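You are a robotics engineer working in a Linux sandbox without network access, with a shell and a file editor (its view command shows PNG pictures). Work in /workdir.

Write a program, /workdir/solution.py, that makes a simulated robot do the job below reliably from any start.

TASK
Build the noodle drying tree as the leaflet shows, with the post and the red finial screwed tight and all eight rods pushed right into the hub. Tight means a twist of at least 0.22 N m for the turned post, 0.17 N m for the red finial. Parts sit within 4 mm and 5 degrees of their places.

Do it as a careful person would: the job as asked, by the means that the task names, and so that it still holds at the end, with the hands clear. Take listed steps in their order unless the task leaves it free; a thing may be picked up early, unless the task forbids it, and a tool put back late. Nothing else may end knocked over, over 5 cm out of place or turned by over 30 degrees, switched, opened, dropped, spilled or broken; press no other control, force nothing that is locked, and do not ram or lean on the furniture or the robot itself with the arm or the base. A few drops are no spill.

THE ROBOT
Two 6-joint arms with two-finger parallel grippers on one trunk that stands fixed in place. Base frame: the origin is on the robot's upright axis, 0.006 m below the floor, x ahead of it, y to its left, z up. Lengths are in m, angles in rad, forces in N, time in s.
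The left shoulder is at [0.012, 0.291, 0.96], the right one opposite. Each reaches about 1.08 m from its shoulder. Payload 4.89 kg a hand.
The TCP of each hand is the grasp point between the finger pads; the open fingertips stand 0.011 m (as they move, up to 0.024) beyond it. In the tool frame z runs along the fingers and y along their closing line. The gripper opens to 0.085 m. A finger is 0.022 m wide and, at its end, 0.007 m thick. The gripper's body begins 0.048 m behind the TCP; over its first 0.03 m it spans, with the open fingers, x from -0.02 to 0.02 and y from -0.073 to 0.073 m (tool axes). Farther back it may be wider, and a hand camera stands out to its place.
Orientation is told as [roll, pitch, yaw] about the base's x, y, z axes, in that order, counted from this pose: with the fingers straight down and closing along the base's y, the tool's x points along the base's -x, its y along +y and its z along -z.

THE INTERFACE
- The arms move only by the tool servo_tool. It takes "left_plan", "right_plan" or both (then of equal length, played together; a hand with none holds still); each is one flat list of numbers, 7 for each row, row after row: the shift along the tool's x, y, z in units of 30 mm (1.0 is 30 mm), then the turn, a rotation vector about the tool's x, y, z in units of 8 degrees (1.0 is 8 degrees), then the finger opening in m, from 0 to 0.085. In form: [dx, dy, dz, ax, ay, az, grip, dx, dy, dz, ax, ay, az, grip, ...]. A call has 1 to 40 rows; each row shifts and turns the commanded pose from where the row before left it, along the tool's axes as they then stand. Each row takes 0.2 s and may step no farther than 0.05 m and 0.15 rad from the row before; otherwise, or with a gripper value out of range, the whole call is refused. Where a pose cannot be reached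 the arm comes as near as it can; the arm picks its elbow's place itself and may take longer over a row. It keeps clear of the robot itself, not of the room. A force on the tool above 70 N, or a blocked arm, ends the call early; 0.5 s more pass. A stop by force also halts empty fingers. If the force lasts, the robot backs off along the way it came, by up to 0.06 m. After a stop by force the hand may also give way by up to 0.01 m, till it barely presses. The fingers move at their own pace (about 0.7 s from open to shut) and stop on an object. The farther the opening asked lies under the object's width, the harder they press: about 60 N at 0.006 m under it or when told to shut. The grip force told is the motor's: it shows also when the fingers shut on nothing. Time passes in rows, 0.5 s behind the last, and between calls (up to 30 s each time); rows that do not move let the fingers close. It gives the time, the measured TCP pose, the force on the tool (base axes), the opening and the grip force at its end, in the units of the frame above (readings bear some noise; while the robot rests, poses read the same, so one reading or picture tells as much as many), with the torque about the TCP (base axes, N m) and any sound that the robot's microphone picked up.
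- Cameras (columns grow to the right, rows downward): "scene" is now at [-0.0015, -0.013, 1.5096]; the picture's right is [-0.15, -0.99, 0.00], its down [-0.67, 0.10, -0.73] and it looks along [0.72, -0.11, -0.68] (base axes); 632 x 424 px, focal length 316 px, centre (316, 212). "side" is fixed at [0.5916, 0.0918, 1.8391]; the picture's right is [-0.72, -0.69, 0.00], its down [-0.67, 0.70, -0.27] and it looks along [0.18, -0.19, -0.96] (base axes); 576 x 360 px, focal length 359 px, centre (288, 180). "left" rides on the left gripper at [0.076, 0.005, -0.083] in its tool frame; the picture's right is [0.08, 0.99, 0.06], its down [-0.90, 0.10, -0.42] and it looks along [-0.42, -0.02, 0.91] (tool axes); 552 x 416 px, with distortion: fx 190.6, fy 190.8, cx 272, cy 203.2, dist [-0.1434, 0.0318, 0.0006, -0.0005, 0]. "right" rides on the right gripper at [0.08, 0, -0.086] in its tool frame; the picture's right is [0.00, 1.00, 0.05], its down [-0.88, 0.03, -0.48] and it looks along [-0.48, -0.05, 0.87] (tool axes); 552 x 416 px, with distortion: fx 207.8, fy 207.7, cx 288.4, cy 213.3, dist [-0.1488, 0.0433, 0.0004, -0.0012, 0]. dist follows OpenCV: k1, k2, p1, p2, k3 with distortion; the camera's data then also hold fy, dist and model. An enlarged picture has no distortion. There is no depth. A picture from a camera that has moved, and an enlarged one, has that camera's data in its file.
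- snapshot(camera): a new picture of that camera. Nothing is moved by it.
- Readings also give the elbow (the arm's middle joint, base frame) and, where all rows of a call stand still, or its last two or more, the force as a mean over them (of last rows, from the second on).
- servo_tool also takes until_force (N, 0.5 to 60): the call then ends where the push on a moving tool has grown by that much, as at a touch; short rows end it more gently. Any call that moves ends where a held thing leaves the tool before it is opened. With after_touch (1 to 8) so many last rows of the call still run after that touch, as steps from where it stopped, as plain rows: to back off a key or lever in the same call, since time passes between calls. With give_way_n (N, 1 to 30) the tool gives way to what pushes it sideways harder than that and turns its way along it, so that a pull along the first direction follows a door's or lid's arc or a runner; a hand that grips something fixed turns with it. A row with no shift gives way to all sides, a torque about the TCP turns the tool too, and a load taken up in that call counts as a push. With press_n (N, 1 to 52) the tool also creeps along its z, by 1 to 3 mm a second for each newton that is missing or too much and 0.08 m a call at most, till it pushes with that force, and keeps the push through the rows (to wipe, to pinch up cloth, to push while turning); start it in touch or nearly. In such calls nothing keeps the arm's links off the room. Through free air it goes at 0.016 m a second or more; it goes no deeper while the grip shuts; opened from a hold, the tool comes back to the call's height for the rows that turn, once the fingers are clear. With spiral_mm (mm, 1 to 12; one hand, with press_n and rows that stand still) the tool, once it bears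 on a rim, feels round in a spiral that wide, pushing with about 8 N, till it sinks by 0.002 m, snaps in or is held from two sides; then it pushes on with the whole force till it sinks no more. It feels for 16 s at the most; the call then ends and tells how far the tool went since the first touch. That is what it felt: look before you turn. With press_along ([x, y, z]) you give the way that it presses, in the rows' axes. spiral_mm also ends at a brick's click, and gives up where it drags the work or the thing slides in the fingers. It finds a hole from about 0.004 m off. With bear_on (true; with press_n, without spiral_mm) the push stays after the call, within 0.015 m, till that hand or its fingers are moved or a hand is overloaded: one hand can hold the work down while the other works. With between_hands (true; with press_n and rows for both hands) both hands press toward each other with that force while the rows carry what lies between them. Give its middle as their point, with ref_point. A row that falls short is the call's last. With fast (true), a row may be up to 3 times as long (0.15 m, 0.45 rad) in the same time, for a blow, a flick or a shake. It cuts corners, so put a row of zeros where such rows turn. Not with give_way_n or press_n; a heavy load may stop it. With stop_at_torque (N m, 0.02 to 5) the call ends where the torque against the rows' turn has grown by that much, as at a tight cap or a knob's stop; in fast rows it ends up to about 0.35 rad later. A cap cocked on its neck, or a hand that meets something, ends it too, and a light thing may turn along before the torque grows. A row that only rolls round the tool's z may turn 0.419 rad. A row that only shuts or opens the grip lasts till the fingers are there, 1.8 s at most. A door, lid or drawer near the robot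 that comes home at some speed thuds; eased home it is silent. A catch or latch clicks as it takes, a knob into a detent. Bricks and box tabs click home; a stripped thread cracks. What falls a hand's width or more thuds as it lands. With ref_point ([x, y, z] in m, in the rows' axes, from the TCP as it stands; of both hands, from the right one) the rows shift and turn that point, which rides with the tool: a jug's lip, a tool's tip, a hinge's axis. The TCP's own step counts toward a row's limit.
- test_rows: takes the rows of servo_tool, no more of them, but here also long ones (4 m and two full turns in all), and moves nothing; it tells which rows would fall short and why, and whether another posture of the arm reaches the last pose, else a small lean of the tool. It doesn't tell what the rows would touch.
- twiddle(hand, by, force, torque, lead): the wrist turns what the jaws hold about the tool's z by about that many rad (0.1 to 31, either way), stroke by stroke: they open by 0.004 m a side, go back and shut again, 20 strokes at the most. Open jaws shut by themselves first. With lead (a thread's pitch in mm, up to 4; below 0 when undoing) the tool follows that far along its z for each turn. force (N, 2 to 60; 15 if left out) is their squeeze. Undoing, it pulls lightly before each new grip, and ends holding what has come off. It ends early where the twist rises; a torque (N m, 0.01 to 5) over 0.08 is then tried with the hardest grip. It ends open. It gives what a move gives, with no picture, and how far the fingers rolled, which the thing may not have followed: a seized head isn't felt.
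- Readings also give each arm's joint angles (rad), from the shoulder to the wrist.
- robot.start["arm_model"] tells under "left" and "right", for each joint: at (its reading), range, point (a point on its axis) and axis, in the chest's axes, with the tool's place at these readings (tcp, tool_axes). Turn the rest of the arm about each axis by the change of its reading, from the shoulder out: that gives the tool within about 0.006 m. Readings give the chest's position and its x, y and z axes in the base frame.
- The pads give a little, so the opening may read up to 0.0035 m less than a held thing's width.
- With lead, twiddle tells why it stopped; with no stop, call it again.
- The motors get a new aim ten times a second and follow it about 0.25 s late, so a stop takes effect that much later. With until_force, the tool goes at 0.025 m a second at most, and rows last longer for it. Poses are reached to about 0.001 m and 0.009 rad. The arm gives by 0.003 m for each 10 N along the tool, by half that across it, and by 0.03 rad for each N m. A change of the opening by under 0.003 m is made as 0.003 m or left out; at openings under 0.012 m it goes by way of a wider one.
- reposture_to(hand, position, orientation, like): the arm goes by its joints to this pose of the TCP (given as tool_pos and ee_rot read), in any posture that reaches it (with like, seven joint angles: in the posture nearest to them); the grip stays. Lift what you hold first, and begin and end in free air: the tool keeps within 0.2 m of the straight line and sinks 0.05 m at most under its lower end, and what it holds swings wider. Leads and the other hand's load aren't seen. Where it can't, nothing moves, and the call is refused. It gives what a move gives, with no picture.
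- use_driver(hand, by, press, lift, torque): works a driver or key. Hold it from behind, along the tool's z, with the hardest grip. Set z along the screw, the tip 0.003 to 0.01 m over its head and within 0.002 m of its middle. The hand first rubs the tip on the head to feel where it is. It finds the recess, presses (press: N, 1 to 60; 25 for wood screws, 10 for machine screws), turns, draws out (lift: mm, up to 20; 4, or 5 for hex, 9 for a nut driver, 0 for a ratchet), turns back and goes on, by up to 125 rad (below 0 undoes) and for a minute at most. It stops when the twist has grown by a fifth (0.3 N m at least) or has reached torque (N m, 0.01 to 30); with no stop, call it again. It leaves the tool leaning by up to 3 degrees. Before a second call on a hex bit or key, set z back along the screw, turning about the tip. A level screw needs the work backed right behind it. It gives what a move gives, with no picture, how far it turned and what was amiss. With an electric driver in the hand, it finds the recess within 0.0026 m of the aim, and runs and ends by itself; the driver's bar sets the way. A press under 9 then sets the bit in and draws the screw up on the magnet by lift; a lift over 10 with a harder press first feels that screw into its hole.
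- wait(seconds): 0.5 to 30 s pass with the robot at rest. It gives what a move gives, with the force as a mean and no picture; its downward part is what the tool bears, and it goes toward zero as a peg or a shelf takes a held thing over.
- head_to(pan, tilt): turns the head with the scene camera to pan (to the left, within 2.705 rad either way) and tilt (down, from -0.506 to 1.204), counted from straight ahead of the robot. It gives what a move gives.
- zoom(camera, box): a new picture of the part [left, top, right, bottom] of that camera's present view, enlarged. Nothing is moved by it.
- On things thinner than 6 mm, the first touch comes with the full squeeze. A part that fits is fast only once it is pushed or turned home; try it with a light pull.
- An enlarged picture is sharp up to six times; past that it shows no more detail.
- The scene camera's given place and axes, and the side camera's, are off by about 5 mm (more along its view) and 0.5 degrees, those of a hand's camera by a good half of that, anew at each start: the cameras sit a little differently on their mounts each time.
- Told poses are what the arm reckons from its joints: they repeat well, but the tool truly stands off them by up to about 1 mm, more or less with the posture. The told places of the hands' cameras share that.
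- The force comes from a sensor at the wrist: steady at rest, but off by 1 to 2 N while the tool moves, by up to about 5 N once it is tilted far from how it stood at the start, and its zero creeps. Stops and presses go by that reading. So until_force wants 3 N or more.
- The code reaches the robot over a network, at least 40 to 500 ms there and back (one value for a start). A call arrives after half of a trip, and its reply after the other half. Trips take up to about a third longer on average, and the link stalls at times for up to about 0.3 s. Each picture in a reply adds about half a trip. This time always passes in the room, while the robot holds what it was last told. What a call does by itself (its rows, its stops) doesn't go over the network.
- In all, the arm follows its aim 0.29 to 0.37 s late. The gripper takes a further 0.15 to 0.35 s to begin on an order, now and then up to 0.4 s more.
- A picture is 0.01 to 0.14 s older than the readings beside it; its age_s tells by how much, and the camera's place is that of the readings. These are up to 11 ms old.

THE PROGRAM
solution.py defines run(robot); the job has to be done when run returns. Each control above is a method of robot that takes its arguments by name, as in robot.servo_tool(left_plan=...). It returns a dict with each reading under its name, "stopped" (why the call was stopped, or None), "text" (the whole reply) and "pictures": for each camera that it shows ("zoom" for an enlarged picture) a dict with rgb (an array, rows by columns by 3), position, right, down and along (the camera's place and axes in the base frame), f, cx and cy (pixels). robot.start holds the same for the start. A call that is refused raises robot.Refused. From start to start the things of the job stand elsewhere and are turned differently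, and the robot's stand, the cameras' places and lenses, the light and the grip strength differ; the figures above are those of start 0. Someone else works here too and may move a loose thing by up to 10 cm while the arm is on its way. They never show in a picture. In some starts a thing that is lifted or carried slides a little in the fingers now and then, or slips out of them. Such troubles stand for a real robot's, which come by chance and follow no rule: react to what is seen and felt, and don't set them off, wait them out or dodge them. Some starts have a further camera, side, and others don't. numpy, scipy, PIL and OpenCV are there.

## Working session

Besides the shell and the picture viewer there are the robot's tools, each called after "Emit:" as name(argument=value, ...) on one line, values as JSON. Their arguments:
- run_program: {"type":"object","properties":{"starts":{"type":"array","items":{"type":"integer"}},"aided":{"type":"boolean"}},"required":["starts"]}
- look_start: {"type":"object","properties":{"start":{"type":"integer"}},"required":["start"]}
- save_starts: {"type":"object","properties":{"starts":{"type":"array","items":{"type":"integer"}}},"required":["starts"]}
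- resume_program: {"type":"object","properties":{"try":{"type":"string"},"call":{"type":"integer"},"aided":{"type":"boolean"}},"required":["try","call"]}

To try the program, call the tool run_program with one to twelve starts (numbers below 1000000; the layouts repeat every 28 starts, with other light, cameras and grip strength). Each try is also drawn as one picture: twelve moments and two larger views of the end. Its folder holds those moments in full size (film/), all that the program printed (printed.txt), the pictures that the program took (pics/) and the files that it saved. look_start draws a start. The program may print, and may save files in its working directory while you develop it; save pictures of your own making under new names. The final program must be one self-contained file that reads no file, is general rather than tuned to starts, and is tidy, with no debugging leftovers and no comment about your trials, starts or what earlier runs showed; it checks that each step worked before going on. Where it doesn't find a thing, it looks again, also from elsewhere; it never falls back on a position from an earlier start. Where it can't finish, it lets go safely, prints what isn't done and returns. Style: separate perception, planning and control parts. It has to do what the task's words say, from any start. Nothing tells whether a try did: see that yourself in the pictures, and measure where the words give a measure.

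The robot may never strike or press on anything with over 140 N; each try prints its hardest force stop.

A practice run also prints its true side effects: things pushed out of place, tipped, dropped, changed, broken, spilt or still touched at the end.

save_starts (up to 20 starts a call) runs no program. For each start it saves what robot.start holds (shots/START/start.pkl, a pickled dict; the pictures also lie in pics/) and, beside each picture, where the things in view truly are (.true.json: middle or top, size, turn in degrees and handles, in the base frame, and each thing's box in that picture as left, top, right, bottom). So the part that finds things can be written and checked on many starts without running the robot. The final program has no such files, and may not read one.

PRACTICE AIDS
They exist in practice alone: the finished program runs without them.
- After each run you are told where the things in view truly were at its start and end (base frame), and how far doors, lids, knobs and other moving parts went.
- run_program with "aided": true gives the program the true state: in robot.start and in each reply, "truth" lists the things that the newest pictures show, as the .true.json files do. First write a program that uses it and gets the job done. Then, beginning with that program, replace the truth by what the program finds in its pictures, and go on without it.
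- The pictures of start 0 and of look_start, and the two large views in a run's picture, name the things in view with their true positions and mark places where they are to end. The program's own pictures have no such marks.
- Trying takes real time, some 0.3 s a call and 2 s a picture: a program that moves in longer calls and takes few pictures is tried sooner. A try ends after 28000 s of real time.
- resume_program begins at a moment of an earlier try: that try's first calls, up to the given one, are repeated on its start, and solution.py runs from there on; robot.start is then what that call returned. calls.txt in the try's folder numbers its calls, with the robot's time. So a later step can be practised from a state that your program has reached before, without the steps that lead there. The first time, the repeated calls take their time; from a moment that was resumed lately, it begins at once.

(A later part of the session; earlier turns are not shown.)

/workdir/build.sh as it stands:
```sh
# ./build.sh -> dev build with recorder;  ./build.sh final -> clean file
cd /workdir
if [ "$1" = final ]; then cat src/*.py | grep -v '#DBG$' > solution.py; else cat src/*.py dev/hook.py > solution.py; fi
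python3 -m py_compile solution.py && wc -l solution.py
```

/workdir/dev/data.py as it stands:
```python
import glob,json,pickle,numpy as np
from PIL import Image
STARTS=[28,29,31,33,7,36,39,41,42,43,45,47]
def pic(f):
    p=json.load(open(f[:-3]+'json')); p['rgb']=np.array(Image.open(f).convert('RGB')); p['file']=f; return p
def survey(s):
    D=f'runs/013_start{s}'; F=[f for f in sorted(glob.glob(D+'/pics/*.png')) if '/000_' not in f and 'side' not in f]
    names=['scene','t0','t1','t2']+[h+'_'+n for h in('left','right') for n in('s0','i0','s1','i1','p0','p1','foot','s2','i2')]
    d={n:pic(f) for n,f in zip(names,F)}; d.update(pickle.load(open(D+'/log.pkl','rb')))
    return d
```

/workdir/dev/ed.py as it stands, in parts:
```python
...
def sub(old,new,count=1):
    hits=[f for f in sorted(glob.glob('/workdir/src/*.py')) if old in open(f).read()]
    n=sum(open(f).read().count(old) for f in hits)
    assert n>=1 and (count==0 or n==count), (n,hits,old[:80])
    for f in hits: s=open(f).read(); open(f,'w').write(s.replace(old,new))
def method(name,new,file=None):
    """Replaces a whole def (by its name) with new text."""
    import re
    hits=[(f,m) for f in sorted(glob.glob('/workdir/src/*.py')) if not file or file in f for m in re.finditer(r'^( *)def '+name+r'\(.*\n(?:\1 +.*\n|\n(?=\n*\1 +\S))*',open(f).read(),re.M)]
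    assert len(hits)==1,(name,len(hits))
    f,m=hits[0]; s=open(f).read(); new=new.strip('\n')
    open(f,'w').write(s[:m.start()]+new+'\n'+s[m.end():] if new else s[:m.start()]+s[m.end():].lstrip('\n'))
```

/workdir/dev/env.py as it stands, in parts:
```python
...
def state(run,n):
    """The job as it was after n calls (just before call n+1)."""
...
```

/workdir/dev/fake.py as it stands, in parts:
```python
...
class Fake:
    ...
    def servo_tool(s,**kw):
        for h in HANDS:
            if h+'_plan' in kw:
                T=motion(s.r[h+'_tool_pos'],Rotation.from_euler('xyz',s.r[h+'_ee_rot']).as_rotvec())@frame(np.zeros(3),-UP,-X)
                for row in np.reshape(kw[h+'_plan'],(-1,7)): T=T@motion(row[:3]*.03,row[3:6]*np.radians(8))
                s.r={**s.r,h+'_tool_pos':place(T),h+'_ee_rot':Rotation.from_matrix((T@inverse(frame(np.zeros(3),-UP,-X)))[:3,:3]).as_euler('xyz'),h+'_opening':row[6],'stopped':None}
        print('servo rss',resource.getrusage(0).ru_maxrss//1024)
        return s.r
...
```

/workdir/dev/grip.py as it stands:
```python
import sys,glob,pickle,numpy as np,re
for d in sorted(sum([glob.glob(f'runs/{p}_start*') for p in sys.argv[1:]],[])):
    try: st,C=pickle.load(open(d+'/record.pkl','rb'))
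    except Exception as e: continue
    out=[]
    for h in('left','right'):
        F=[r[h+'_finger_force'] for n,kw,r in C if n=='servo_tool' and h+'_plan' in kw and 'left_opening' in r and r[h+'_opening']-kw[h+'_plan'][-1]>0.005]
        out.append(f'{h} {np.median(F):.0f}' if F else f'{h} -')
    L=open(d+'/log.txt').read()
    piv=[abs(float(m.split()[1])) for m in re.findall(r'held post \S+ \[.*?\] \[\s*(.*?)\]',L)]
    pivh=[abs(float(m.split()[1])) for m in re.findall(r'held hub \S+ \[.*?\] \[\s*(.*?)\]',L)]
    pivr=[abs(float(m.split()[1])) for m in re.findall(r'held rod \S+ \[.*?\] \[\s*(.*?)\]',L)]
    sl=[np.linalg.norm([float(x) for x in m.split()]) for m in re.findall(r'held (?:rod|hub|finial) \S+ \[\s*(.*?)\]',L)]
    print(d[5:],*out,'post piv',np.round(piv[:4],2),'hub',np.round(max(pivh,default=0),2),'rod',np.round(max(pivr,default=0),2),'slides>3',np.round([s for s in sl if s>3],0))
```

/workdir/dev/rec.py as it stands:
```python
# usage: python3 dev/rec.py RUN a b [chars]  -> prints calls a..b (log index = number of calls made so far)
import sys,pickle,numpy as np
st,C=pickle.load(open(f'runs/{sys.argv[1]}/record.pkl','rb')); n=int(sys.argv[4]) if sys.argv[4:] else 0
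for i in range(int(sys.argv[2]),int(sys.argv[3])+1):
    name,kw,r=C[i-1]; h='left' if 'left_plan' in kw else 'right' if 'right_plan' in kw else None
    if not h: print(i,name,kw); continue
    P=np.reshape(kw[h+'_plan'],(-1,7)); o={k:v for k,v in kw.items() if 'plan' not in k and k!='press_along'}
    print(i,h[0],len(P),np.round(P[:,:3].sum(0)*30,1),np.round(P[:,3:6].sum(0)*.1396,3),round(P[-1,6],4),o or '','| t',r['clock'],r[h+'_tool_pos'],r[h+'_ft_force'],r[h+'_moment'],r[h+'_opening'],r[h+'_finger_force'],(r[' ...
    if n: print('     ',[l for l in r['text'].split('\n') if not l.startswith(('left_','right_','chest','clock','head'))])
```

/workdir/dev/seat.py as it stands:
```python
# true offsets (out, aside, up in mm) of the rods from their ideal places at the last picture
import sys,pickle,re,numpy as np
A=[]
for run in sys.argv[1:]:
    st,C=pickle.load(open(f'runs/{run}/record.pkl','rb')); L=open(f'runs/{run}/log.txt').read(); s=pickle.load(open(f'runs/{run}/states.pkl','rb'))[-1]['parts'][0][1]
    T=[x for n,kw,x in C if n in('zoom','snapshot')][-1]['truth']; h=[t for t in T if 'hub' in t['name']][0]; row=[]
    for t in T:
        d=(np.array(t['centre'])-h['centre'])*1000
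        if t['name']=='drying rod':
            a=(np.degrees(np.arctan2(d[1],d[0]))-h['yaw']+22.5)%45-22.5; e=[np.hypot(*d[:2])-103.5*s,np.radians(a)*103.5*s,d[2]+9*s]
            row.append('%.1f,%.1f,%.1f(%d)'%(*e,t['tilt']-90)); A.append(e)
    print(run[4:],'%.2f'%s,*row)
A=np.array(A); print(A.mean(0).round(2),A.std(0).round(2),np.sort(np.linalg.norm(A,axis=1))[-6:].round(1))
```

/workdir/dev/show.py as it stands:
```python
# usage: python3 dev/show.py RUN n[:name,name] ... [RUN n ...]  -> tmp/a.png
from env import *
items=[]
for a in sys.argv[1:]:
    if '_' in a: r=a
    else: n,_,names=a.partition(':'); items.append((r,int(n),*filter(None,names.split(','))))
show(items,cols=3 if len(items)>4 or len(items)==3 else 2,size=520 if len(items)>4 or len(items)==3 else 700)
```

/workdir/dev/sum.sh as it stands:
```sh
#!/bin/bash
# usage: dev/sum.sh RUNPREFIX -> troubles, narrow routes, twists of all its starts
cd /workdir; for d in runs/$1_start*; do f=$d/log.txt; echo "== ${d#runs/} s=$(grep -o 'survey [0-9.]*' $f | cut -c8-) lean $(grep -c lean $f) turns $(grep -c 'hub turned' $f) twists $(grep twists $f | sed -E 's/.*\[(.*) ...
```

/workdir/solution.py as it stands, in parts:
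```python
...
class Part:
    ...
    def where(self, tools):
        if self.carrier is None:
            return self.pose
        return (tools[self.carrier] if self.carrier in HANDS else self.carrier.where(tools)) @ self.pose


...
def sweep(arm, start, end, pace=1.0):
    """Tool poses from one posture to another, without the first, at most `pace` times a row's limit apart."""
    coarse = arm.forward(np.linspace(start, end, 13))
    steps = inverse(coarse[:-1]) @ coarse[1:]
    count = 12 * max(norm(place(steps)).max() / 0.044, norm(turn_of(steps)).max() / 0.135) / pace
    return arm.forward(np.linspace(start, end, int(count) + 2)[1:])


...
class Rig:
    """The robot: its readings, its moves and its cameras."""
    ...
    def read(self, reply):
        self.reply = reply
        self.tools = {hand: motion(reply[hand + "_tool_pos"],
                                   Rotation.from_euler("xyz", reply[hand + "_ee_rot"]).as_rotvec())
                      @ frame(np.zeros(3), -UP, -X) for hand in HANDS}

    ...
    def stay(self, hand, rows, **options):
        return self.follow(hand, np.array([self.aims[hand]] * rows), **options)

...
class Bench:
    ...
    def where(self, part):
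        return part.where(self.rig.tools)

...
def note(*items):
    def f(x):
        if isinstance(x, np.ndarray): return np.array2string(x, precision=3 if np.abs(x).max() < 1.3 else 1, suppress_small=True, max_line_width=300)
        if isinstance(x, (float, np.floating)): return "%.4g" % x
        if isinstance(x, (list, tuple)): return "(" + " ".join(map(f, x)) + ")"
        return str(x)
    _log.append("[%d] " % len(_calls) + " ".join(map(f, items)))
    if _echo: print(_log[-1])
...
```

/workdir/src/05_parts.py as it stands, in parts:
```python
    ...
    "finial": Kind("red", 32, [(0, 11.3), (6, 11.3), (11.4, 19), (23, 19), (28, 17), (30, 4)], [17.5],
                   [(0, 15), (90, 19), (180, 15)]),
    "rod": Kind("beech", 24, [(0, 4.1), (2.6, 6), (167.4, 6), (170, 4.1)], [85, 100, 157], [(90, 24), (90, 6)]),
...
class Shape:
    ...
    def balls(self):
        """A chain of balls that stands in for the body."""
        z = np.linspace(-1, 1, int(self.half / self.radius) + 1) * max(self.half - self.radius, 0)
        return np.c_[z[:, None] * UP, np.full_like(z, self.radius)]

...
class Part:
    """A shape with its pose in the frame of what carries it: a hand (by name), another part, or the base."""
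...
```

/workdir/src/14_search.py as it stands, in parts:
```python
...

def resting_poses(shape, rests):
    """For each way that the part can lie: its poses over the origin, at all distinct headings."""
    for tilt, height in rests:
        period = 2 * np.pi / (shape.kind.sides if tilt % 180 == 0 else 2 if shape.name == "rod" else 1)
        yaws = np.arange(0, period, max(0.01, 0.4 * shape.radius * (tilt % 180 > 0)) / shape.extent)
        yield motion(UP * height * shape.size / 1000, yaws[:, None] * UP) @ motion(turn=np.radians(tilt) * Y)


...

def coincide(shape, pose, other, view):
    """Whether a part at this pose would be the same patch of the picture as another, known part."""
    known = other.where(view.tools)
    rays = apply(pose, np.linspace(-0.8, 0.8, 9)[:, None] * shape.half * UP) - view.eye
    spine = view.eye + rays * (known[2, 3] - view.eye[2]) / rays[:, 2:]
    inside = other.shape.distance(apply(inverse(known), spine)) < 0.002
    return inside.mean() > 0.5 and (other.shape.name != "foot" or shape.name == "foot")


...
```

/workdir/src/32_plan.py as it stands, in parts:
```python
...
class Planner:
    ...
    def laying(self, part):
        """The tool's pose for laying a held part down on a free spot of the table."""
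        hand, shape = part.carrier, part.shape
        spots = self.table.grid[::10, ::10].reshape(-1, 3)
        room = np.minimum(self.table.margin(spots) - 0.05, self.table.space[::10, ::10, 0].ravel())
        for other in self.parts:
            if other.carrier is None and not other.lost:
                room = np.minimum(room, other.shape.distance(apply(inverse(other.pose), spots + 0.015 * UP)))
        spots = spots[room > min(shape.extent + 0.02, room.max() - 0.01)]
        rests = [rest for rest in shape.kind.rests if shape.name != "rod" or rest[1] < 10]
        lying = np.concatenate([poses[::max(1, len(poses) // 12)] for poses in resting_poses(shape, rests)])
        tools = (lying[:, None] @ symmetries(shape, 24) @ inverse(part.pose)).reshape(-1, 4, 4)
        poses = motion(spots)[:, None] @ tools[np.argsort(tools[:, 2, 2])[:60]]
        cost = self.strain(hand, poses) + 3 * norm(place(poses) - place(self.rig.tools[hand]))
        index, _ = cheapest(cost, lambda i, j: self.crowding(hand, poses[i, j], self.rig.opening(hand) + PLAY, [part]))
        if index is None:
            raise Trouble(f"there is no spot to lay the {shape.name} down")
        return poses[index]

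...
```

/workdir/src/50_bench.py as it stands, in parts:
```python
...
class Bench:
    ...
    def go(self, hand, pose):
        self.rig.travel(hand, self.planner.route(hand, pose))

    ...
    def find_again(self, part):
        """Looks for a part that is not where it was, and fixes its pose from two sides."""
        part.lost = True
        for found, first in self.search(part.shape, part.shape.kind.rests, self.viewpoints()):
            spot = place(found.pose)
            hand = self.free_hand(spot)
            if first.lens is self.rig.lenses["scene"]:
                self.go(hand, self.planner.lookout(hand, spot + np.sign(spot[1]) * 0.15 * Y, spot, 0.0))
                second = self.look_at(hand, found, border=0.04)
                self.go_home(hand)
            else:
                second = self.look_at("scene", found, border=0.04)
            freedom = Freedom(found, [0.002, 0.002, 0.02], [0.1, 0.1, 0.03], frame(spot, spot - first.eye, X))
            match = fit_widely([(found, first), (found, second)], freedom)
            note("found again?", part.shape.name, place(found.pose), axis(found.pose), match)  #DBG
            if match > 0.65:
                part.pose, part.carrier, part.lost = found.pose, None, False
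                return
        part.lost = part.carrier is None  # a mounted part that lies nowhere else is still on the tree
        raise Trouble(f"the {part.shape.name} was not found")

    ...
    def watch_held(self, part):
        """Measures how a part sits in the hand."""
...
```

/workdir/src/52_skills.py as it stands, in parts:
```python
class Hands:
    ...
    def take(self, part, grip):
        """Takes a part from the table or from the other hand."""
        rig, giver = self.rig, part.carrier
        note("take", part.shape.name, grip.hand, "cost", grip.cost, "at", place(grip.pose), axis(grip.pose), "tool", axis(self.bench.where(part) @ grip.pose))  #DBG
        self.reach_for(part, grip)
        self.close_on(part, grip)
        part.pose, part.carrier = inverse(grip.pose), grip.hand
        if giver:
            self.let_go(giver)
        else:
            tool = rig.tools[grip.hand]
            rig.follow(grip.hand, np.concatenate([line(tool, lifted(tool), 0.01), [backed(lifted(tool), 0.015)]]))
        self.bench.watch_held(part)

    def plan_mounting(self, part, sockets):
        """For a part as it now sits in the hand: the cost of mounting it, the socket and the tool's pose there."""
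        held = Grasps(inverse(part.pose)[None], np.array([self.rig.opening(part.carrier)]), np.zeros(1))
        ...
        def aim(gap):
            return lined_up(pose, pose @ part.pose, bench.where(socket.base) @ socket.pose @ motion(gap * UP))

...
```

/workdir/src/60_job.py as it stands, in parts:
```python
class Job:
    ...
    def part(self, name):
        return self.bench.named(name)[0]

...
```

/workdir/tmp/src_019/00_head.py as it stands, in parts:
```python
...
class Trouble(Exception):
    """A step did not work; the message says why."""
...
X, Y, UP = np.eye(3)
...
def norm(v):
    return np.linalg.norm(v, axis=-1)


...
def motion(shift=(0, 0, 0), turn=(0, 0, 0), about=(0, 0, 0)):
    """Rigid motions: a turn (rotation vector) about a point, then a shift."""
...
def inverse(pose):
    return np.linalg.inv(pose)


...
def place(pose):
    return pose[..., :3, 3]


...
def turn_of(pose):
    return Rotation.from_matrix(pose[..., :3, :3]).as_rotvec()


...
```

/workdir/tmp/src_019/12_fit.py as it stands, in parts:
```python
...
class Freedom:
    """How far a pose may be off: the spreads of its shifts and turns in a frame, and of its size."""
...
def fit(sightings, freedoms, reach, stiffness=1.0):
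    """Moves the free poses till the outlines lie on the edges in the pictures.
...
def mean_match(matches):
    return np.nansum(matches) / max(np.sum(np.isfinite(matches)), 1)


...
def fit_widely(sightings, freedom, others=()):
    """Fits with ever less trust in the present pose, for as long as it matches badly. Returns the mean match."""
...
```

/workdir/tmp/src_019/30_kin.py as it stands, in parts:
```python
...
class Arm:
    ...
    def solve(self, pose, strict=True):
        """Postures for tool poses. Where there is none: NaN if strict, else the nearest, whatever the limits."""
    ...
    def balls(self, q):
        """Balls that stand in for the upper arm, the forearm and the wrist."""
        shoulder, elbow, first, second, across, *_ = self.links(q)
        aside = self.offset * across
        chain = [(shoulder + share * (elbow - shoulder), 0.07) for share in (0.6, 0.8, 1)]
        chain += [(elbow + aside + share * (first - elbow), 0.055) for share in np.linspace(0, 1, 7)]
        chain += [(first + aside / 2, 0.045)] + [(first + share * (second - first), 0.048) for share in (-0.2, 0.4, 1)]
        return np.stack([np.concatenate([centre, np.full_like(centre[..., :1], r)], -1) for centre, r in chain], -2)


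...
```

View /workdir/tmp/a.png

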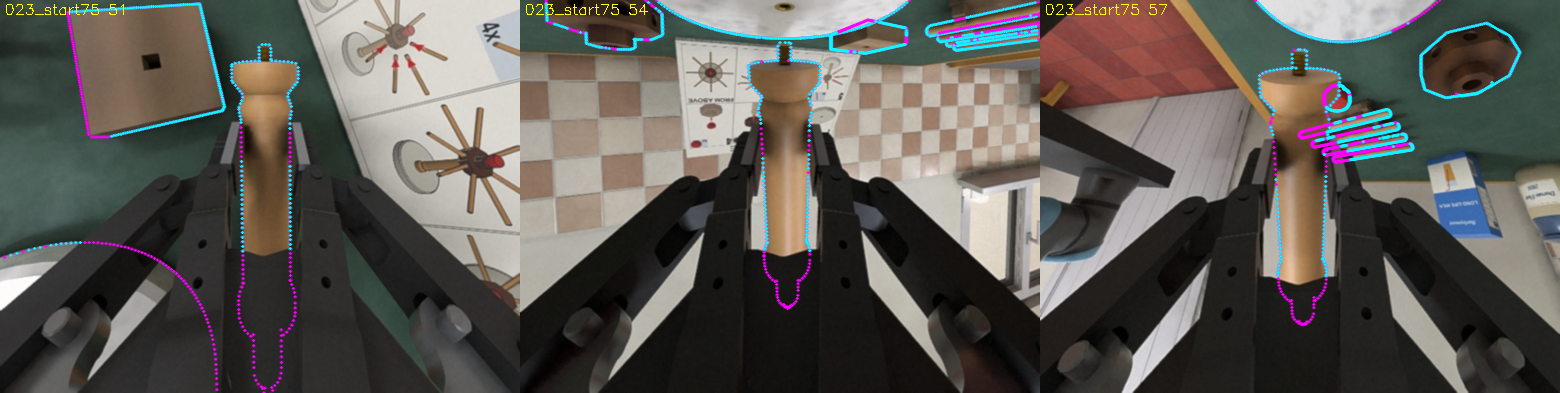

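```bash
cd /workdir && python3 - <<'E'
import sys; sys.path.insert(0,'dev')
from env import *
j=state('023_start75',55); t=j.rig.robot
print(t.calls[54][2]['text'][:1500])
print(j.rig.arms['left'].low,j.rig.arms['left'].high)
print(np.round(j.rig.balls('left')[29:],3))
print(j.bench.table.height, j.bench.table.pose, j.bench.table.half)
j0=state('023_start75',54); rows=np.reshape(t.calls[54][1]['left_plan'],(-1,7)); T=j0.rig.tools['left']
for r in rows: T=T@motion(r[:3]*.03,r[3:6]*np.radians(8))
print(T, j.rig.tools['left'], j.rig.arms['left'].solve(T))
for n in (50,53,56):
    for x in t.calls[n][2].get('truth',[]):
        if 'rod' not in x['name']: print(n,x['name'],x.get('middle') or x.get('top'),x.get('size'))
E
```

```text
clock: 75.5
left_tool_pos: [0.7904, 0.0905, 0.8538]
left_ee_rot: [0.11, -1.38, 0.242]
left_ft_force: [4.7, -0.8, -2.1]
left_moment: [0.05, 0.18, 0.26]
left_opening: 0.0288
left_finger_force: 17.4
left_joint angles: [0.475, 1.168, 0.0, 1.372, 3.834, 2.382, 0.182]
left_elbow: [0.404, 0.235, 1.1271]
right_tool_pos: [0.4608, -0.3784, 1.2088]
right_ee_rot: [0.0, 0.002, -0.002]
right_ft_force: [0.2, 0.2, -0.4]
right_moment: [-0.02, 0.03, 0.01]
right_opening: 0.0852
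right_finger_force: 0.0
right_joint angles: [-0.236, -0.244, 0.0, 1.614, 1.367, 1.571, -0.232]
right_elbow: [-0.0389, -0.3889, 1.372]
left joints allow a turn about the tool's z of: [3.142, -2.793]
the left forearm leant on something, up to 69 N
chest position: [-0.0002, -0.0, 0.96]
chest axes: [[1.0, -0.0001, 0.0], [0.0001, 1.0, 0.0], [0.0, 0.0, 1.0]]
head pan, tilt: [0.082, 0.757]
stops so far: 1
stopped in row 7 (left hand): the arm was blocked; the commanded pose is now the measured one
[-2.9071 -1.5981  0.0949 -1.0919  0.3    -2.9943] [2.9071 1.8948 2.8023 4.7048 2.8416 2.9943]
[[0.691 0.053 0.923 0.025]
 [0.67  0.047 0.822 0.018]
 [0.682 0.051 0.784 0.027]
 [0.691 0.054 0.874 0.041]
 [0.652 0.039 0.882 0.043]
 [0.611 0.024 0.891 0.045]
 [0.207 0.194 1.06  0.07 ]
 [0.277 0.158 1.093 0.07 ]
 [0.346 0.122 1.127 0.07 ]
 [0.407 0.241 1.127 0.055]
 [0.44  0.224 1.073 0.055]
 [0.473 0.207 1.019 0.055]
 [0.506 0.19  0.965 0.055]
 [0.539 0.174 0.911 0.055]
 [0.572 0.157 0.857 0.055]
 [0.604 0.14  0.803 0.055]
 [0.574 0.08  0.803 0.045]
 [0.538 0.023 0.784 0.048]
 [0.553 0.016 0.842 0.048]
 [0.567 0.008 0.899 0.048]]
0.7356499156452251 [[ 0.9954 -0.0953  0.      0.9645]
 [ 0.0953  0.9954  0.      0.108 ]
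 [ 0.      0.      1.      0.7356]
 [ 0.      0.      0.      1.    ]] [0.3299 0.6935]
[[-0.1681 -0.3514  0.921   0.7906]
 [-0.0396  0.9359  0.3499  0.0928]
 [-0.985   0.0224 -0.1713  0.8433]
 [ 0.      0.      0.      1.    ]] [[-0.1841 -0.3428  0.9212  0.7904]
 [-0.0454  0.9392  0.3405  0.0905]
 [-0.9819  0.0208 -0.1885  0.8538]
 [ 0.      0.      0.      1.    ]] [0.4751 1.2014 1.3489 3.8668 2.3927 0.1655]
50 marble foot None [0.204, 0.204, 0.032]
50 eight-sided hub None [0.094, 0.094, 0.047]
50 turned post None [0.043, 0.043, 0.238]
50 red finial None [0.041, 0.041, 0.032]
50 post block None [0.086, 0.086, 0.026]
50 leaflet None [0.423, 0.194, 0.267]
53 marble foot None [0.204, 0.204, 0.032]
53 eight-sided hub None [0.094, 0.094, 0.047]
53 turned post None [0.043, 0.043, 0.238]
53 red finial None [0.041, 0.041, 0.032]
53 post block None [0.086, 0.086, 0.026]
53 leaflet None [0.423, 0.194, 0.267]
56 marble foot None [0.204, 0.204, 0.032]
56 eight-sided hub None [0.094, 0.094, 0.047]
56 turned post None [0.043, 0.043, 0.238]
56 red finial None [0.041, 0.041, 0.032]
56 post block None [0.086, 0.086, 0.026]
56 leaflet None [0.423, 0.194, 0.267]
```

View /workdir/runs/023_start75/film/02_83s.png

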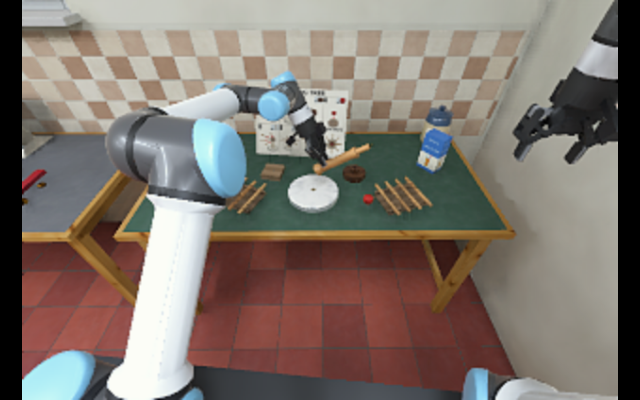

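```bash
cd /workdir && cat dev/sounds.py; cat > dev/odd.py <<'E'
import sys,glob,pickle,re,collections
# unusual lines in the replies
cnt=collections.defaultdict(list)
for d in sorted(sum([glob.glob(f'runs/{p}_start*') for p in sys.argv[1:]],[])):
    try: st,C=pickle.load(open(d+'/record.pkl','rb'))
    except Exception: continue
    for i,(n,kw,r) in enumerate(C):
        for l in r['text'].split('\n'):
            if re.match(r'(left_|right_|clock|chest|head pan|stops so far|(left|right) joints allow)',l) or not l.strip() or n!='servo_tool': continue
            cnt[re.sub(r'-?[\d.]+','#',re.sub('left|right','H',l))[:110]].append(f'{d[5:8]}_{d[14:]}:{i+1}')
for k,v in sorted(cnt.items(),key=lambda x:len(x[1])): print(len(v),k,*v[:4 if len(v)<20 else 0])
E
python3 dev/odd.py 017 019 020 023
```

```text
# usage: python3 dev/sounds.py RUN... -> unusual lines of the replies (sounds, slips, force stops)
import sys,pickle
for run in sys.argv[1:]:
    st,C=pickle.load(open(f'runs/{run}/record.pkl','rb'))
    for i,(n,kw,r) in enumerate(C):
        if n in('zoom','snapshot'): continue
        for l in r['text'].split('\n'):
            if l and not l.startswith(('left_','right_','chest','clock','head','left joints','right joints')) and "row's line" not in l and 'torque' not in l: print(run,i+1,l[:150])
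1 stopped in row # (H hand): it sank and bears again, or is held from two sides; the commanded pose is now the m 020_65:172
1 stopped in row # (H hand): the arm was blocked; the commanded pose is now the measured one 023_75:55
2 stopped in row # (H hand): the force on the tool passed its limit at # N (the readings are from after the stop 017_39:623 017_39:628
2 the H tool went since the first touch: [#, #, #] 019_45:158 020_65:172
2 the H forearm leant on something, up to # N 023_75:55 023_75:56
3 heard: thud 017_39:628 017_39:633 023_75:190
3 stopped in row # (H hand): the held thing H the tool; the commanded pose is now the measured one 019_47:126 020_57:153 023_75:190
273 stopped in row # (H hand): the torque grew by the amount asked; the commanded pose is now the measured one
1155 stopped in row # (H hand): the force on the tool changed by as much as was asked; the commanded pose now lies 
```

```bash
cd /workdir && dev/lg 019_start47 118 150 170; echo; dev/lg 020_start57 145 180 170; cat dev/ed.py; dev/lg 023_start75 201 240 170
```

```text
[119] tight, gap left 0
[119] ===== putting the hub on the post 360.4
[120] take hub right cost 3.175 at [-0.005  0.     0.03 ] [ 0.383  0.    -0.924] tool [ 0.375  0.083 -0.924]
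[122] lying hub 0.895 [1.7 0.5 0. ]
[124] reach right [1.7 0.5 0. ] [ 0.388 -0.19  -0.077] None
[125] closed 0.0005683 70.4 [-0.4  1.3  1. ]
[127] held hub 0.2453 [4.4 0.6 2.9] [-0.005 -0.051  0.002]
[128] held hub 0.9379 [12.8 -0.2 42.2] [ 0.001  0.001 -0.003]
[128] TROUBLE the hub is not seen in the right hand
[134] inspect [1. 1.] [0.817 0.103 0.752]
[134] gap post 0.9508 -0.2133 1
[139] found again? hub [ 0.957 -0.063  0.76 ] [-0.001 -0.004  1.   ] 0.9304
[139] take hub right cost 3.168 at [-0.005  0.     0.03 ] [ 0.383  0.    -0.924] tool [ 0.374  0.089 -0.923]
[141] lying hub 0.905 [ 0.603 -0.095  0.01 ]
[143] reach right [ 0.608 -0.102  0.01 ] [-0.135 -0.372 -0.093] None
[144] closed 0.0005683 70.2 [0.1 1.1 0. ]
[146] held hub 0.9371 [-0.431  0.039  0.1  ] [-0.     0.009 -0.   ]
[146] mounting cost 1.162 [ 0.32   0.224 -0.921]
[148] tree [1.   0.93] [0.706 0.574 0.817]
[149] held hub 0.958 [ 1.7 -0.2  1.9] [ 0.002 -0.025 -0.001]
[149] route right (0 5 1) [0.  3.7]

[146] tight, gap left 0
[146] ===== putting the hub on the post 285.1
[147] take hub right cost 3.154 at [-0.004  0.     0.029] [ 0.259  0.    -0.966] tool [ 0.244  0.084 -0.966]
[149] lying hub 0.9405 [-0.085 -0.06   0.003]
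[151] reach right [-0.086 -0.047  0.003] [ 0.169  0.384 -0.023] None
[152] closed 0.0001528 45.6 [ 0.3  0.2 -0.9]
[154] held hub 0.9939 [10.8  0.2 41.9] [ 0.001  0.01  -0.009]
[155] held hub 0.9455 [10.5  0.2 43. ] [ 0.     0.016 -0.007]
[155] TROUBLE the hub is not seen in the right hand
[161] inspect [1. 1.] [0.706 0.195 0.756]
[161] gap post 0.742 -0.5261 1
[166] found again? hub [ 0.913 -0.034  0.762] [0.005 0.012 1.   ] 0.7393
[166] take hub right cost 3.144 at [-0.004  0.     0.029] [ 0.259  0.    -0.966] tool [ 0.24   0.073 -0.968]
[168] lying hub 0.9302 [0.4 1.4 0. ]
[170] reach right [0.4 1.4 0. ] [-0.022 -1.189 -0.427] None
[171] closed 0.0001528 36.9 [ 0.   0.1 -0.5]
[173] held hub 0.8516 [-0.167  0.217 -0.174] [-0.003 -0.007  0.001]
[173] mounting cost 1.165 [ 0.18   0.176 -0.968]
[175] tree [0.992 0.944] [-0.067  0.752  0.632]
[176] held hub 0.8516 [ 0.13   0.117 -0.429] [-0.002  0.004  0.001]
[179] joint [0.87  0.887 0.974 0.977] [-0.607 -0.117 -0.743] [0.122 0.505 0.116] [ 0.006 -0.002 -0.001]
import glob
def sub(old,new,count=1):
    hits=[f for f in sorted(glob.glob('/workdir/src/*.py')) if old in open(f).read()]
    n=sum(open(f).read().count(old) for f in hits)
    assert n>=1 and (count==0 or n==count), (n,hits,old[:80])
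    for f in hits: s=open(f).read(); open(f,'w').write(s.replace(old,new))
def method(name,new,file=None):
    """Replaces a whole def (by its name) with new text."""
    import re
    hits=[(f,m) for f in sorted(glob.glob('/workdir/src/*.py')) if not file or file in f for m in re.finditer(r'^( *)def '+name+r'\(.*\n(?:\1 +.*\n|\n(?=\n*\1 +\S))*',open(f).read(),re.M)]
    assert len(hits)==1,(name,len(hits))
    f,m=hits[0]; s=open(f).read(); new=new.strip('\n')
    open(f,'w').write(s[:m.start()]+new+'\n'+s[m.end():] if new else s[:m.start()]+s[m.end():].lstrip('\n'))
[201] inspect [0.994 0.989 1.    0.986 1.    0.951] [0.819 0.103 0.752]
[201] seat post 0.7663 [-0.    -0.001 -0.001]
[201] offsets -0.0/-0.0 0.0/0.0
[223] found again? finial [0.938 0.02  0.758] [ 0.695 -0.718 -0.048] 0.5821
[226] found again? finial [0.938 0.02  0.758] [ 0.693 -0.717 -0.073] 0.6209
[236] found again? finial [0.941 0.018 0.76 ] [ 0.024 -0.033 -0.999] 0.5371
[237] found again? finial [0.941 0.018 0.753] [-0.005  0.004  1.   ] 0.6007
[239] found again? finial [0.941 0.018 0.761] [ 0.025 -0.03  -0.999] 0.5106
[240] found again? finial [0.941 0.018 0.753] [-0.011 -0.     1.   ] 0.6039
```

```bash
cd /workdir && cp -r src tmp/src_023 && python3 - <<'E'
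import sys; sys.path.insert(0,'dev')
from ed import *
sub("[(0, 15), (90, 19), (180, 15)]),","[(0, 15), (50, 17.3), (90, 19), (180, 15)]),")
method('resting_poses','''
def resting_poses(shape, rests, most=1000):
    """For each way that the part can lie: its poses over the origin, at about so many distinct headings at most."""
    for tilt, height in rests:
        period = 2 * np.pi / (shape.kind.sides if tilt % 180 == 0 else 2 if shape.name == "rod" else 1)
        step = max(max(0.01, 0.4 * shape.radius * (tilt % 180 > 0)) / shape.extent, period / most)
        yaws = np.arange(0, period, step)
        yield motion(UP * height * shape.size / 1000, yaws[:, None] * UP) @ motion(turn=np.radians(tilt) * Y)
''')
sub("np.concatenate([poses[::max(1, len(poses) // 12)] for poses in resting_poses(shape, rests)])","np.concatenate(list(resting_poses(shape, rests, 12)))")
sub('''def coincide(shape, pose, other, view):''','''def fit_any_way(part, views):
    """Fits a loose part as it is turned now, and in each way that it can lie. Keeps the best; returns its match."""
    fits = []
    for pose in [part.pose, *itertools.chain(*resting_poses(part.shape, part.shape.kind.rests, 12))]:
        trial = Part(part.shape, motion(place(part.pose) - place(pose)) @ pose)
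        freedom = Freedom(trial, 0.003, 0.15, motion(place(part.pose)))
        fits.append((mean_match(fit([(trial, view) for view in views], [freedom], 0.005)), trial.pose))
    match, part.pose = max(fits, key=lambda item: item[0])
    return match


def coincide(shape, pose, other, view):''')
sub('''            match = fit_widely([(found, first), (found, second)], freedom)
''','''            fit_widely([(found, first), (found, second)], freedom)
            match = fit_any_way(found, (first, second))
''')
E
python3 dev/rec.py 023_start75 202 240 | cut -c1-90 | awk '{printf "%s; ", substr($0,1,60)}'
```

```text
202 snapshot {'camera': 'scene'}; 203 zoom {'camera': 'scene', 'box': [279, 148, 384, 218]}; 204 zoom {'camera': 'scene', 'box': [278, 148, 384, 219]}; 205 zoom {'camera': 'scene', 'box': [279, 148, 384, 219]}; 206 zoom {'camera': 'scene', 'box': [279, 148, 384, 219]}; 207 l 11 [-369.3   26.8   54.6] [0.307 0.071 0.092] 0.085  |; 208 snapshot {'camera': 'left'}; 209 zoom {'camera': 'left', 'box': [150, 160, 242, 229]}; 210 zoom {'camera': 'left', 'box': [149, 160, 241, 229]}; 211 zoom {'camera': 'left', 'box': [149, 159, 241, 228]}; 212 zoom {'camera': 'left', 'box': [134, 134, 226, 203]}; 213 zoom {'camera': 'left', 'box': [133, 133, 225, 202]}; 214 zoom {'camera': 'left', 'box': [133, 132, 225, 201]}; 215 l 19 [ 18.7 -49.2  33.8] [ 0.097 -0.041 -2.393] 0.085  |; 216 snapshot {'camera': 'left'}; 217 zoom {'camera': 'left', 'box': [238, 54, 330, 124]}; 218 zoom {'camera': 'left', 'box': [239, 54, 331, 123]}; 219 zoom {'camera': 'left', 'box': [238, 55, 330, 124]}; 220 l 35 [ 46.2 -94.6  14.4] [-0.258 -0.035  4.541] 0.085  |; 221 snapshot {'camera': 'left'}; 222 zoom {'camera': 'left', 'box': [267, 115, 359, 184]}; 223 zoom {'camera': 'scene', 'box': [279, 148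, 384, 218]}; 224 zoom {'camera': 'left', 'box': [267, 116, 359, 185]}; 225 zoom {'camera': 'left', 'box': [268, 116, 360, 185]}; 226 zoom {'camera': 'scene', 'box': [279, 148, 384, 219]}; 227 l 18 [ 440.9 -181.6  -52.8] [ 0.159 -0.094 -2.213] 0.085; 228 r 12 [-406.4  137.8   98.8] [-0.303 -0.134 -0.302] 0.085; 229 snapshot {'camera': 'right'}; 230 zoom {'camera': 'right', 'box': [230, 162, 322, 231]}; 231 zoom {'camera': 'right', 'box': [231, 162, 323, 231]}; 232 zoom {'camera': 'right', 'box': [231, 162, 323, 231]}; 233 r 19 [21.9 15.4 51. ] [ 0.021 -0.011  2.409] 0.085  | t ; 234 snapshot {'camera': 'right'}; 235 zoom {'camera': 'right', 'box': [240, 119, 332, 188]}; 236 zoom {'camera': 'scene', 'box': [279, 149, 384, 219]}; 237 zoom {'camera': 'scene', 'box': [279, 148, 384, 219]}; 238 zoom {'camera': 'right', 'box': [239, 120, 331, 190]}; 239 zoom {'camera': 'scene', 'box': [279, 149, 384, 219]}; 240 zoom {'camera': 'scene', 'box': [279, 148, 384, 219]}; 
```

```bash
cd /workdir && python3 - <<'E'
import sys; sys.path.insert(0,'dev')
from ed import *
sub('''            bench.watch_held(part)
            bench.go(hand, self.planner.in_sight''','''            bench.watch_held(part)
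            if norm(turn_of(aim(0) @ inverse(pose))) > 0.1 or norm(place(aim(0)) - place(pose)) > 0.015:
                raise Trouble(f"the {part.shape.name} is no longer held as planned")
            bench.go(hand, self.planner.in_sight''')
sub('''        chain += [(elbow + aside + share * (first - elbow), 0.055) for share in np.linspace(0, 1, 7)]
        chain += [(first + aside / 2, 0.045)] + [(first + share * (second - first), 0.048) for share in (-0.2, 0.4, 1)]
''','''        chain += [(elbow + aside + share * (first - elbow), 0.055) for share in np.linspace(0, 1, 7)]
        chain += [(first + aside / 2, 0.045)] + [(first + share * (second - first), 0.048) for share in (-0.2, 0.4, 1)]
''')
E
python3 dev/resume.py 023_start75 190 'rest(3)'; python3 dev/show.py 023_start75 208 216 229
```

```text
2098 solution.py
```

View /workdir/tmp/a.png

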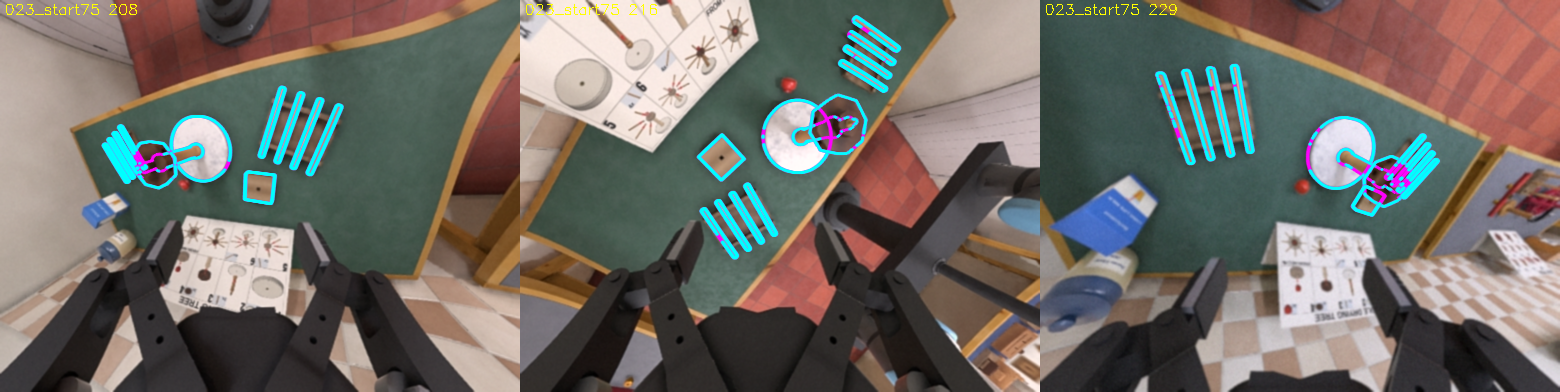

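Emit:
resume_program(try="runs/023_start75", call=190, aided=true)

```text
start 75: the program ran to its end; ended at 993 s after 309 calls; force stops 0; side effects: none; picture: runs/024_start75/film.png
truly, at the start (base frame, m): marble foot middle [0.818, 0.103, 0.752], turned -4.0 degrees; eight-sided hub middle [0.96, -0.063, 0.759], turned -33.0 degrees; drying rod middle [0.802, 0.47, 0.761], turned 71.0 degrees; drying rod middle [0.787, 0.425, 0.761], turned 71.0 degrees; drying rod middle [0.771, 0.381, 0.761], turned 71.0 degrees; drying rod middle [0.756, 0.336, 0.761], turned 71.0 degrees; drying rod middle [0.797, -0.189, 0.761], turned 115.0 degrees; drying rod middle [0.817, -0.232, 0.761], turned 115.0 degrees; drying rod middle [0.836, -0.275, 0.761], turned 115.0 degrees; drying rod middle [0.856, -0.318, 0.761], turned 115.0 degrees; turned post middle [0.978, 0.172, 0.756], turned -111.0 degrees; red finial middle [0.795, -0.117, 0.752], turned 119.0 degrees; rod rest middle [0.779, 0.404, 0.749], turned -109.0 degrees; rod rest middle [0.826, -0.252, 0.749], turned -65.0 degrees; post block middle [0.941, 0.295, 0.748], turned -96.0 degrees
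truly, at the end (base frame, m): marble foot middle [0.818, 0.103, 0.752], turned -4.0 degrees; eight-sided hub middle [0.818, 0.103, 0.957], turned -11.0 degrees; drying rod middle [0.91, 0.166, 0.945], turned -55.0 degrees; drying rod middle [0.839, 0.213, 0.946], turned 169.0 degrees; drying rod middle [0.755, 0.195, 0.945], turned -145.0 degrees; drying rod middle [0.725, 0.041, 0.945], turned -56.0 degrees; drying rod middle [0.708, 0.124, 0.945], turned -100.0 degrees; drying rod middle [0.796, -0.006, 0.945], turned -11.0 degrees; drying rod middle [0.88, 0.011, 0.945], turned 33.0 degrees; drying rod middle [0.928, 0.082, 0.946], turned 78.0 degrees; turned post middle [0.818, 0.103, 0.874], turned -155.0 degrees; red finial middle [0.818, 0.103, 0.997], turned 57.0 degrees
calls 309 cpu 42 MB 332
```

```bash
cd /workdir && python3 - <<'E'
import sys; sys.path.insert(0,'dev')
from ed import *
sub('''        chain += [(elbow + aside + share * (first - elbow), 0.055) for share in np.linspace(0, 1, 7)]
        chain += [(first + aside / 2, 0.045)] + [(first + share * (second - first), 0.048) for share in (-0.2, 0.4, 1)]
''','''        chain += [(elbow + aside + share * (first - elbow), 0.055) for share in np.arange(6) / 6]
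        chain += [(first + aside, 0.067), (first + aside / 2, 0.05)]
        chain += [(first + share * (second - first), 0.048) for share in (-0.2, 0.4, 1)]
''')
E
dev/lg 024_start75 0 110 190; dev/sum.sh 024; python3 dev/seat.py 024_start75
```

```text
[0] ===== screwing the finial on 358.7
[6] found again? finial [0.939 0.019 0.755] [ 0.455 -0.541  0.708] 0.9113
[6] take finial right cost 4.194 at [-0.008 -0.005  0.012] [ 0.579  0.406 -0.707] tool [ 0.219  0.262 -0.94 ]
[8] lying finial 0.9178 [-0.348  0.675 -0.018]
[10] reach right [-0.41   0.697 -0.018] [ 0.213 -0.648  0.417] None
[11] closed 7.404e-05 28.8 [-0.1  0.2  2.3]
[13] held finial 0.8542 [-1.4  0.2  2.8] [-0.008  0.126  0.008]
[13] mounting cost 3.034 [ 0.34   0.714 -0.613]
[15] tree [0.932 0.936 0.969] [0.918 0.25  0.581]
[16] held finial 0.9447 [-0.347 -0.373  0.544] [0.001 0.002 0.   ]
[19] joint [0.907 0.91  0.981 0.962] [-0.358 -0.576  0.179] [-0.033  0.643 -0.36 ] [ 0.016 -0.004 -0.001]
[21] push [-0.5 -0.   7.5] [ 0.3  0.8 -2.4] True
[22] push [-0.7 -0.1  7.4] [ 0.9  0.7 -1.5] True
[23] first stroke 7.596 [3.8 2.5 6.6] None
[24] pull [0.1 0.2 0.1] [ 1.5  0.1 -2.5] True
[25] pull [0.1 0.2 0.1] [ 1.5 -0.1 -3.3] True
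[27] screw left 0.05791 -5 0.04073 [ 0.  0. -1.]
[30] tree [ 1. nan  1.  1.] [-0.9 -0.9  2.1]
[32] reach left [-0.9 -0.9  2.1] [-0.015  0.162 -0.537] None
[34] closed -0.000426 16.5 [0.7 0.4 0.3]
[35] stroke -5.004 -0.0008614 [ 3.2 -0.4 -2.5] [0.156 0.36  0.   ] False
[39] closed -0.001626 17.3 [ 0.7 -0.6  0.3]
[40] stroke -5.004 -0.0006983 [-2.   0.  -0.2] [0.155 0.007 0.   ] False
[44] closed -0.000426 16.4 [ 0.5 -3.1  0.2]
[45] stroke -5.005 0.02947 [-1.8  1.9 -7.8] [-0.435 -0.37   0.   ] False
[50] closed -0.000626 17.6 [ 0.6 -0.3  0.1]
[51] stroke -4.999 -0.009814 [ 0.4 -0.1 -1.9] [-0.237 -0.103  0.   ] False
[55] closed -0.000426 16.6 [3.5 0.3 1.6]
[56] stroke -5.003 0.01989 [ 0.9 -0.1 -3. ] [-0.139 -0.128  0.   ] False
[60] closed -0.000626 16.7 [0.2 2.4 0.8]
[61] stroke -5.004 0.04221 [ 3.3 -1.2 -6.3] [1.084 0.006 0.   ] False
[66] closed -0.000626 18.2 [ 0.3 -0.1  0.6]
[67] stroke -3.43 -0.1198 [-0.2  0.   0.4] [-0.817  0.381  0.   ] True
[72] closed -0.000426 28.9 [ 0.3 -0.8  0.1]
== 024_start75 s= lean 0 turns 0 twists 43(0.29 0.3 0.39) 
start75 1.07 0.6,0.8,-2.4(-2) 1.1,0.4,-1.4(2) 0.6,0.8,-2.4(2) 0.8,-0.6,-2.4(2) 1.1,0.4,-2.4(2) 0.3,-0.8,-2.4(2) 0.0,-0.0,-2.4(2) 1.1,0.4,-1.4(1)
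[ 0.69  0.15 -2.1 ] [0.37 0.55 0.43] [2.4 2.5 2.5 2.5 2.6 2.6]
```

```bash
cd /workdir && cat dev/hook.py; python3 dev/rec.py 019_start47 126 126 | cut -c1-200; python3 dev/rec.py 020_start57 153 153| cut -c1-200;  python3 dev/rec.py 023_start75 190 190| cut -c1-200
```

```text
# ---- development recorder ----
import pickle, time, traceback
_calls = []
def note(*items):
    def f(x):
        if isinstance(x, np.ndarray): return np.array2string(x, precision=3 if np.abs(x).max() < 1.3 else 1, suppress_small=True, max_line_width=3000)
        if isinstance(x, (float, np.floating)): return "%.4g" % x
        if isinstance(x, (list, tuple)): return "(" + " ".join(map(f, x)) + ")"
        return str(x)
    _log.append("[%d] " % len(_calls) + " ".join(map(f, items)))
    if _echo: print(_log[-1])
_log, _echo, _states, _jobs = [], False, [], []
def _state():
    if not _jobs: return None
    b = _jobs[-1].bench; P = b.parts
    return dict(parts=[(p.shape.name, p.shape.size, p.pose, P.index(p.carrier) if isinstance(p.carrier, Part) else p.carrier, {k: v for k, v in vars(p).items() if k not in ("shape", "pose", "carrier")}) for p in P],
                lenses={c: (l.pose, l.white) for c, l in b.rig.lenses.items()}, asked=dict(b.rig.asked),
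                table={k: v for k, v in vars(b.table).items() if k != "space"})
_init = Job.__init__
def _job_init(s, robot): _init(s, robot); _jobs.append(s)
Job.__init__ = _job_init
class _Recorder:
    def __init__(s, robot): s.robot, s.start, s.Refused = robot, robot.start, robot.Refused
    def __getattr__(s, name):
        def call(**kw):
            _states.append(_state())
            r = getattr(s.robot, name)(**kw)
            keep = dict(r); keep["pictures"] = {c: {**p, "rgb": cv2.imencode(".png", p["rgb"])[1]} for c, p in (r.get("pictures") or {}).items()}
            _calls.append((name, kw, keep))
            if "out of reach" in r.get("text", ""): note("OUT OF REACH")
            return r
        return call
_run = run
def run(robot):
    t0 = time.process_time()
    try: _run(_Recorder(robot))
    except Exception: note("CRASH", traceback.format_exc()[-700:])
    finally:
        pickle.dump((dict(globals().get("_first", robot.start)), _calls), open("record.pkl", "wb"))
        pickle.dump(_states + [_state()], open("states.pkl", "wb"))
        open("log.txt", "w").write("\n".join(_log) + "\n")
        for l in [l for l in _log if "TROUBLE" in l or "CRASH" in l][:9]:
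            if "CRASH" in l: print(l)
        print("calls", len(_calls), "cpu", round(time.process_time() - t0), "MB", __import__("resource").getrusage(0).ru_maxrss // 1024)
126 r 5 [-11.2  -0.1 -51.1] [-0.002  0.003 -0.002] 0.0322  | t 379.7 [0.9487, -0.0651, 0.834] [-0.4, 1.6, -0.1] [-0.18, -0.04, -0.08] 0.0329 0.0 stopped in row 5 (right h
153 r 5 [ -7.8   0.4 -47.1] [-0.004 -0.006 -0.001] 0.0286  | t 303.2 [0.9082, -0.035, 0.8363] [-0.1, -0.1, -1.8] [0.04, -0.08, 0.0] 0.0264 0.1 stopped in row 5 (right h
190 l 15 [ -93.9  209.8 -216. ] [ 0.181 -0.017  0.658] 0.0327  | t 358.7 [0.8307, -0.0217, 1.0245] [0.6, -0.5, -0.5] [0.07, 0.1, 0.0] 0.0329 0.1 stopped in row 6 (left ha
```

```bash
cd /workdir && cat > dev/chaos.py <<'E'

# ---- development: let parts fall in transit, to practise the recovery ----
_travel = Rig.travel; _plan = {}
def _chaos_travel(self, hand, legs):
    held = [p for p in self.parts if p.carrier == hand]
    if not _plan and self.parts and held:
        rng = _plan["rng"] = np.random.default_rng(int(abs(self.parts[0].pose[0, 3]) * 1e6))
        for i in (1, 2, 3): _plan[i] = rng.random() < 0.75
        for i in rng.choice(range(4, 12), 2, replace=False): _plan[int(i)] = True
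    if held and _plan.get(self.parts.index(held[0])):
        _plan[self.parts.index(held[0])] = False
        way = np.concatenate([sweep(self.arms[hand], leg.start, leg.end) for leg in legs])
        k = int(_plan["rng"].integers(0, max(1, int(0.8 * min(len(way), 36)))))
        way = np.concatenate([way, way[-1:], way[-1:], way[-1:]])[:k + 3]
        steps = inverse(np.concatenate([[self.aims[hand]], way[:-1]])) @ way
        grip = np.where(np.arange(len(way)) >= k, min(self.asked[hand] + 0.03, 0.085), self.asked[hand])
        self.read(self.robot.servo_tool(**{hand + "_plan": np.c_[place(steps) / 0.03, turn_of(steps) / np.radians(8), grip].ravel().tolist()}))
        self.aims[hand] = self.tools[hand]
        self.stay(hand, 4)
        note("CHAOS drop", held[0].shape.name, k, place(self.tools[hand]))
        raise Trouble("the held thing left the tool")
    return _travel(self, hand, legs)
Rig.travel = _chaos_travel
E
./build.sh && cat dev/chaos.py >> solution.py
```

```text
2099 solution.py
```

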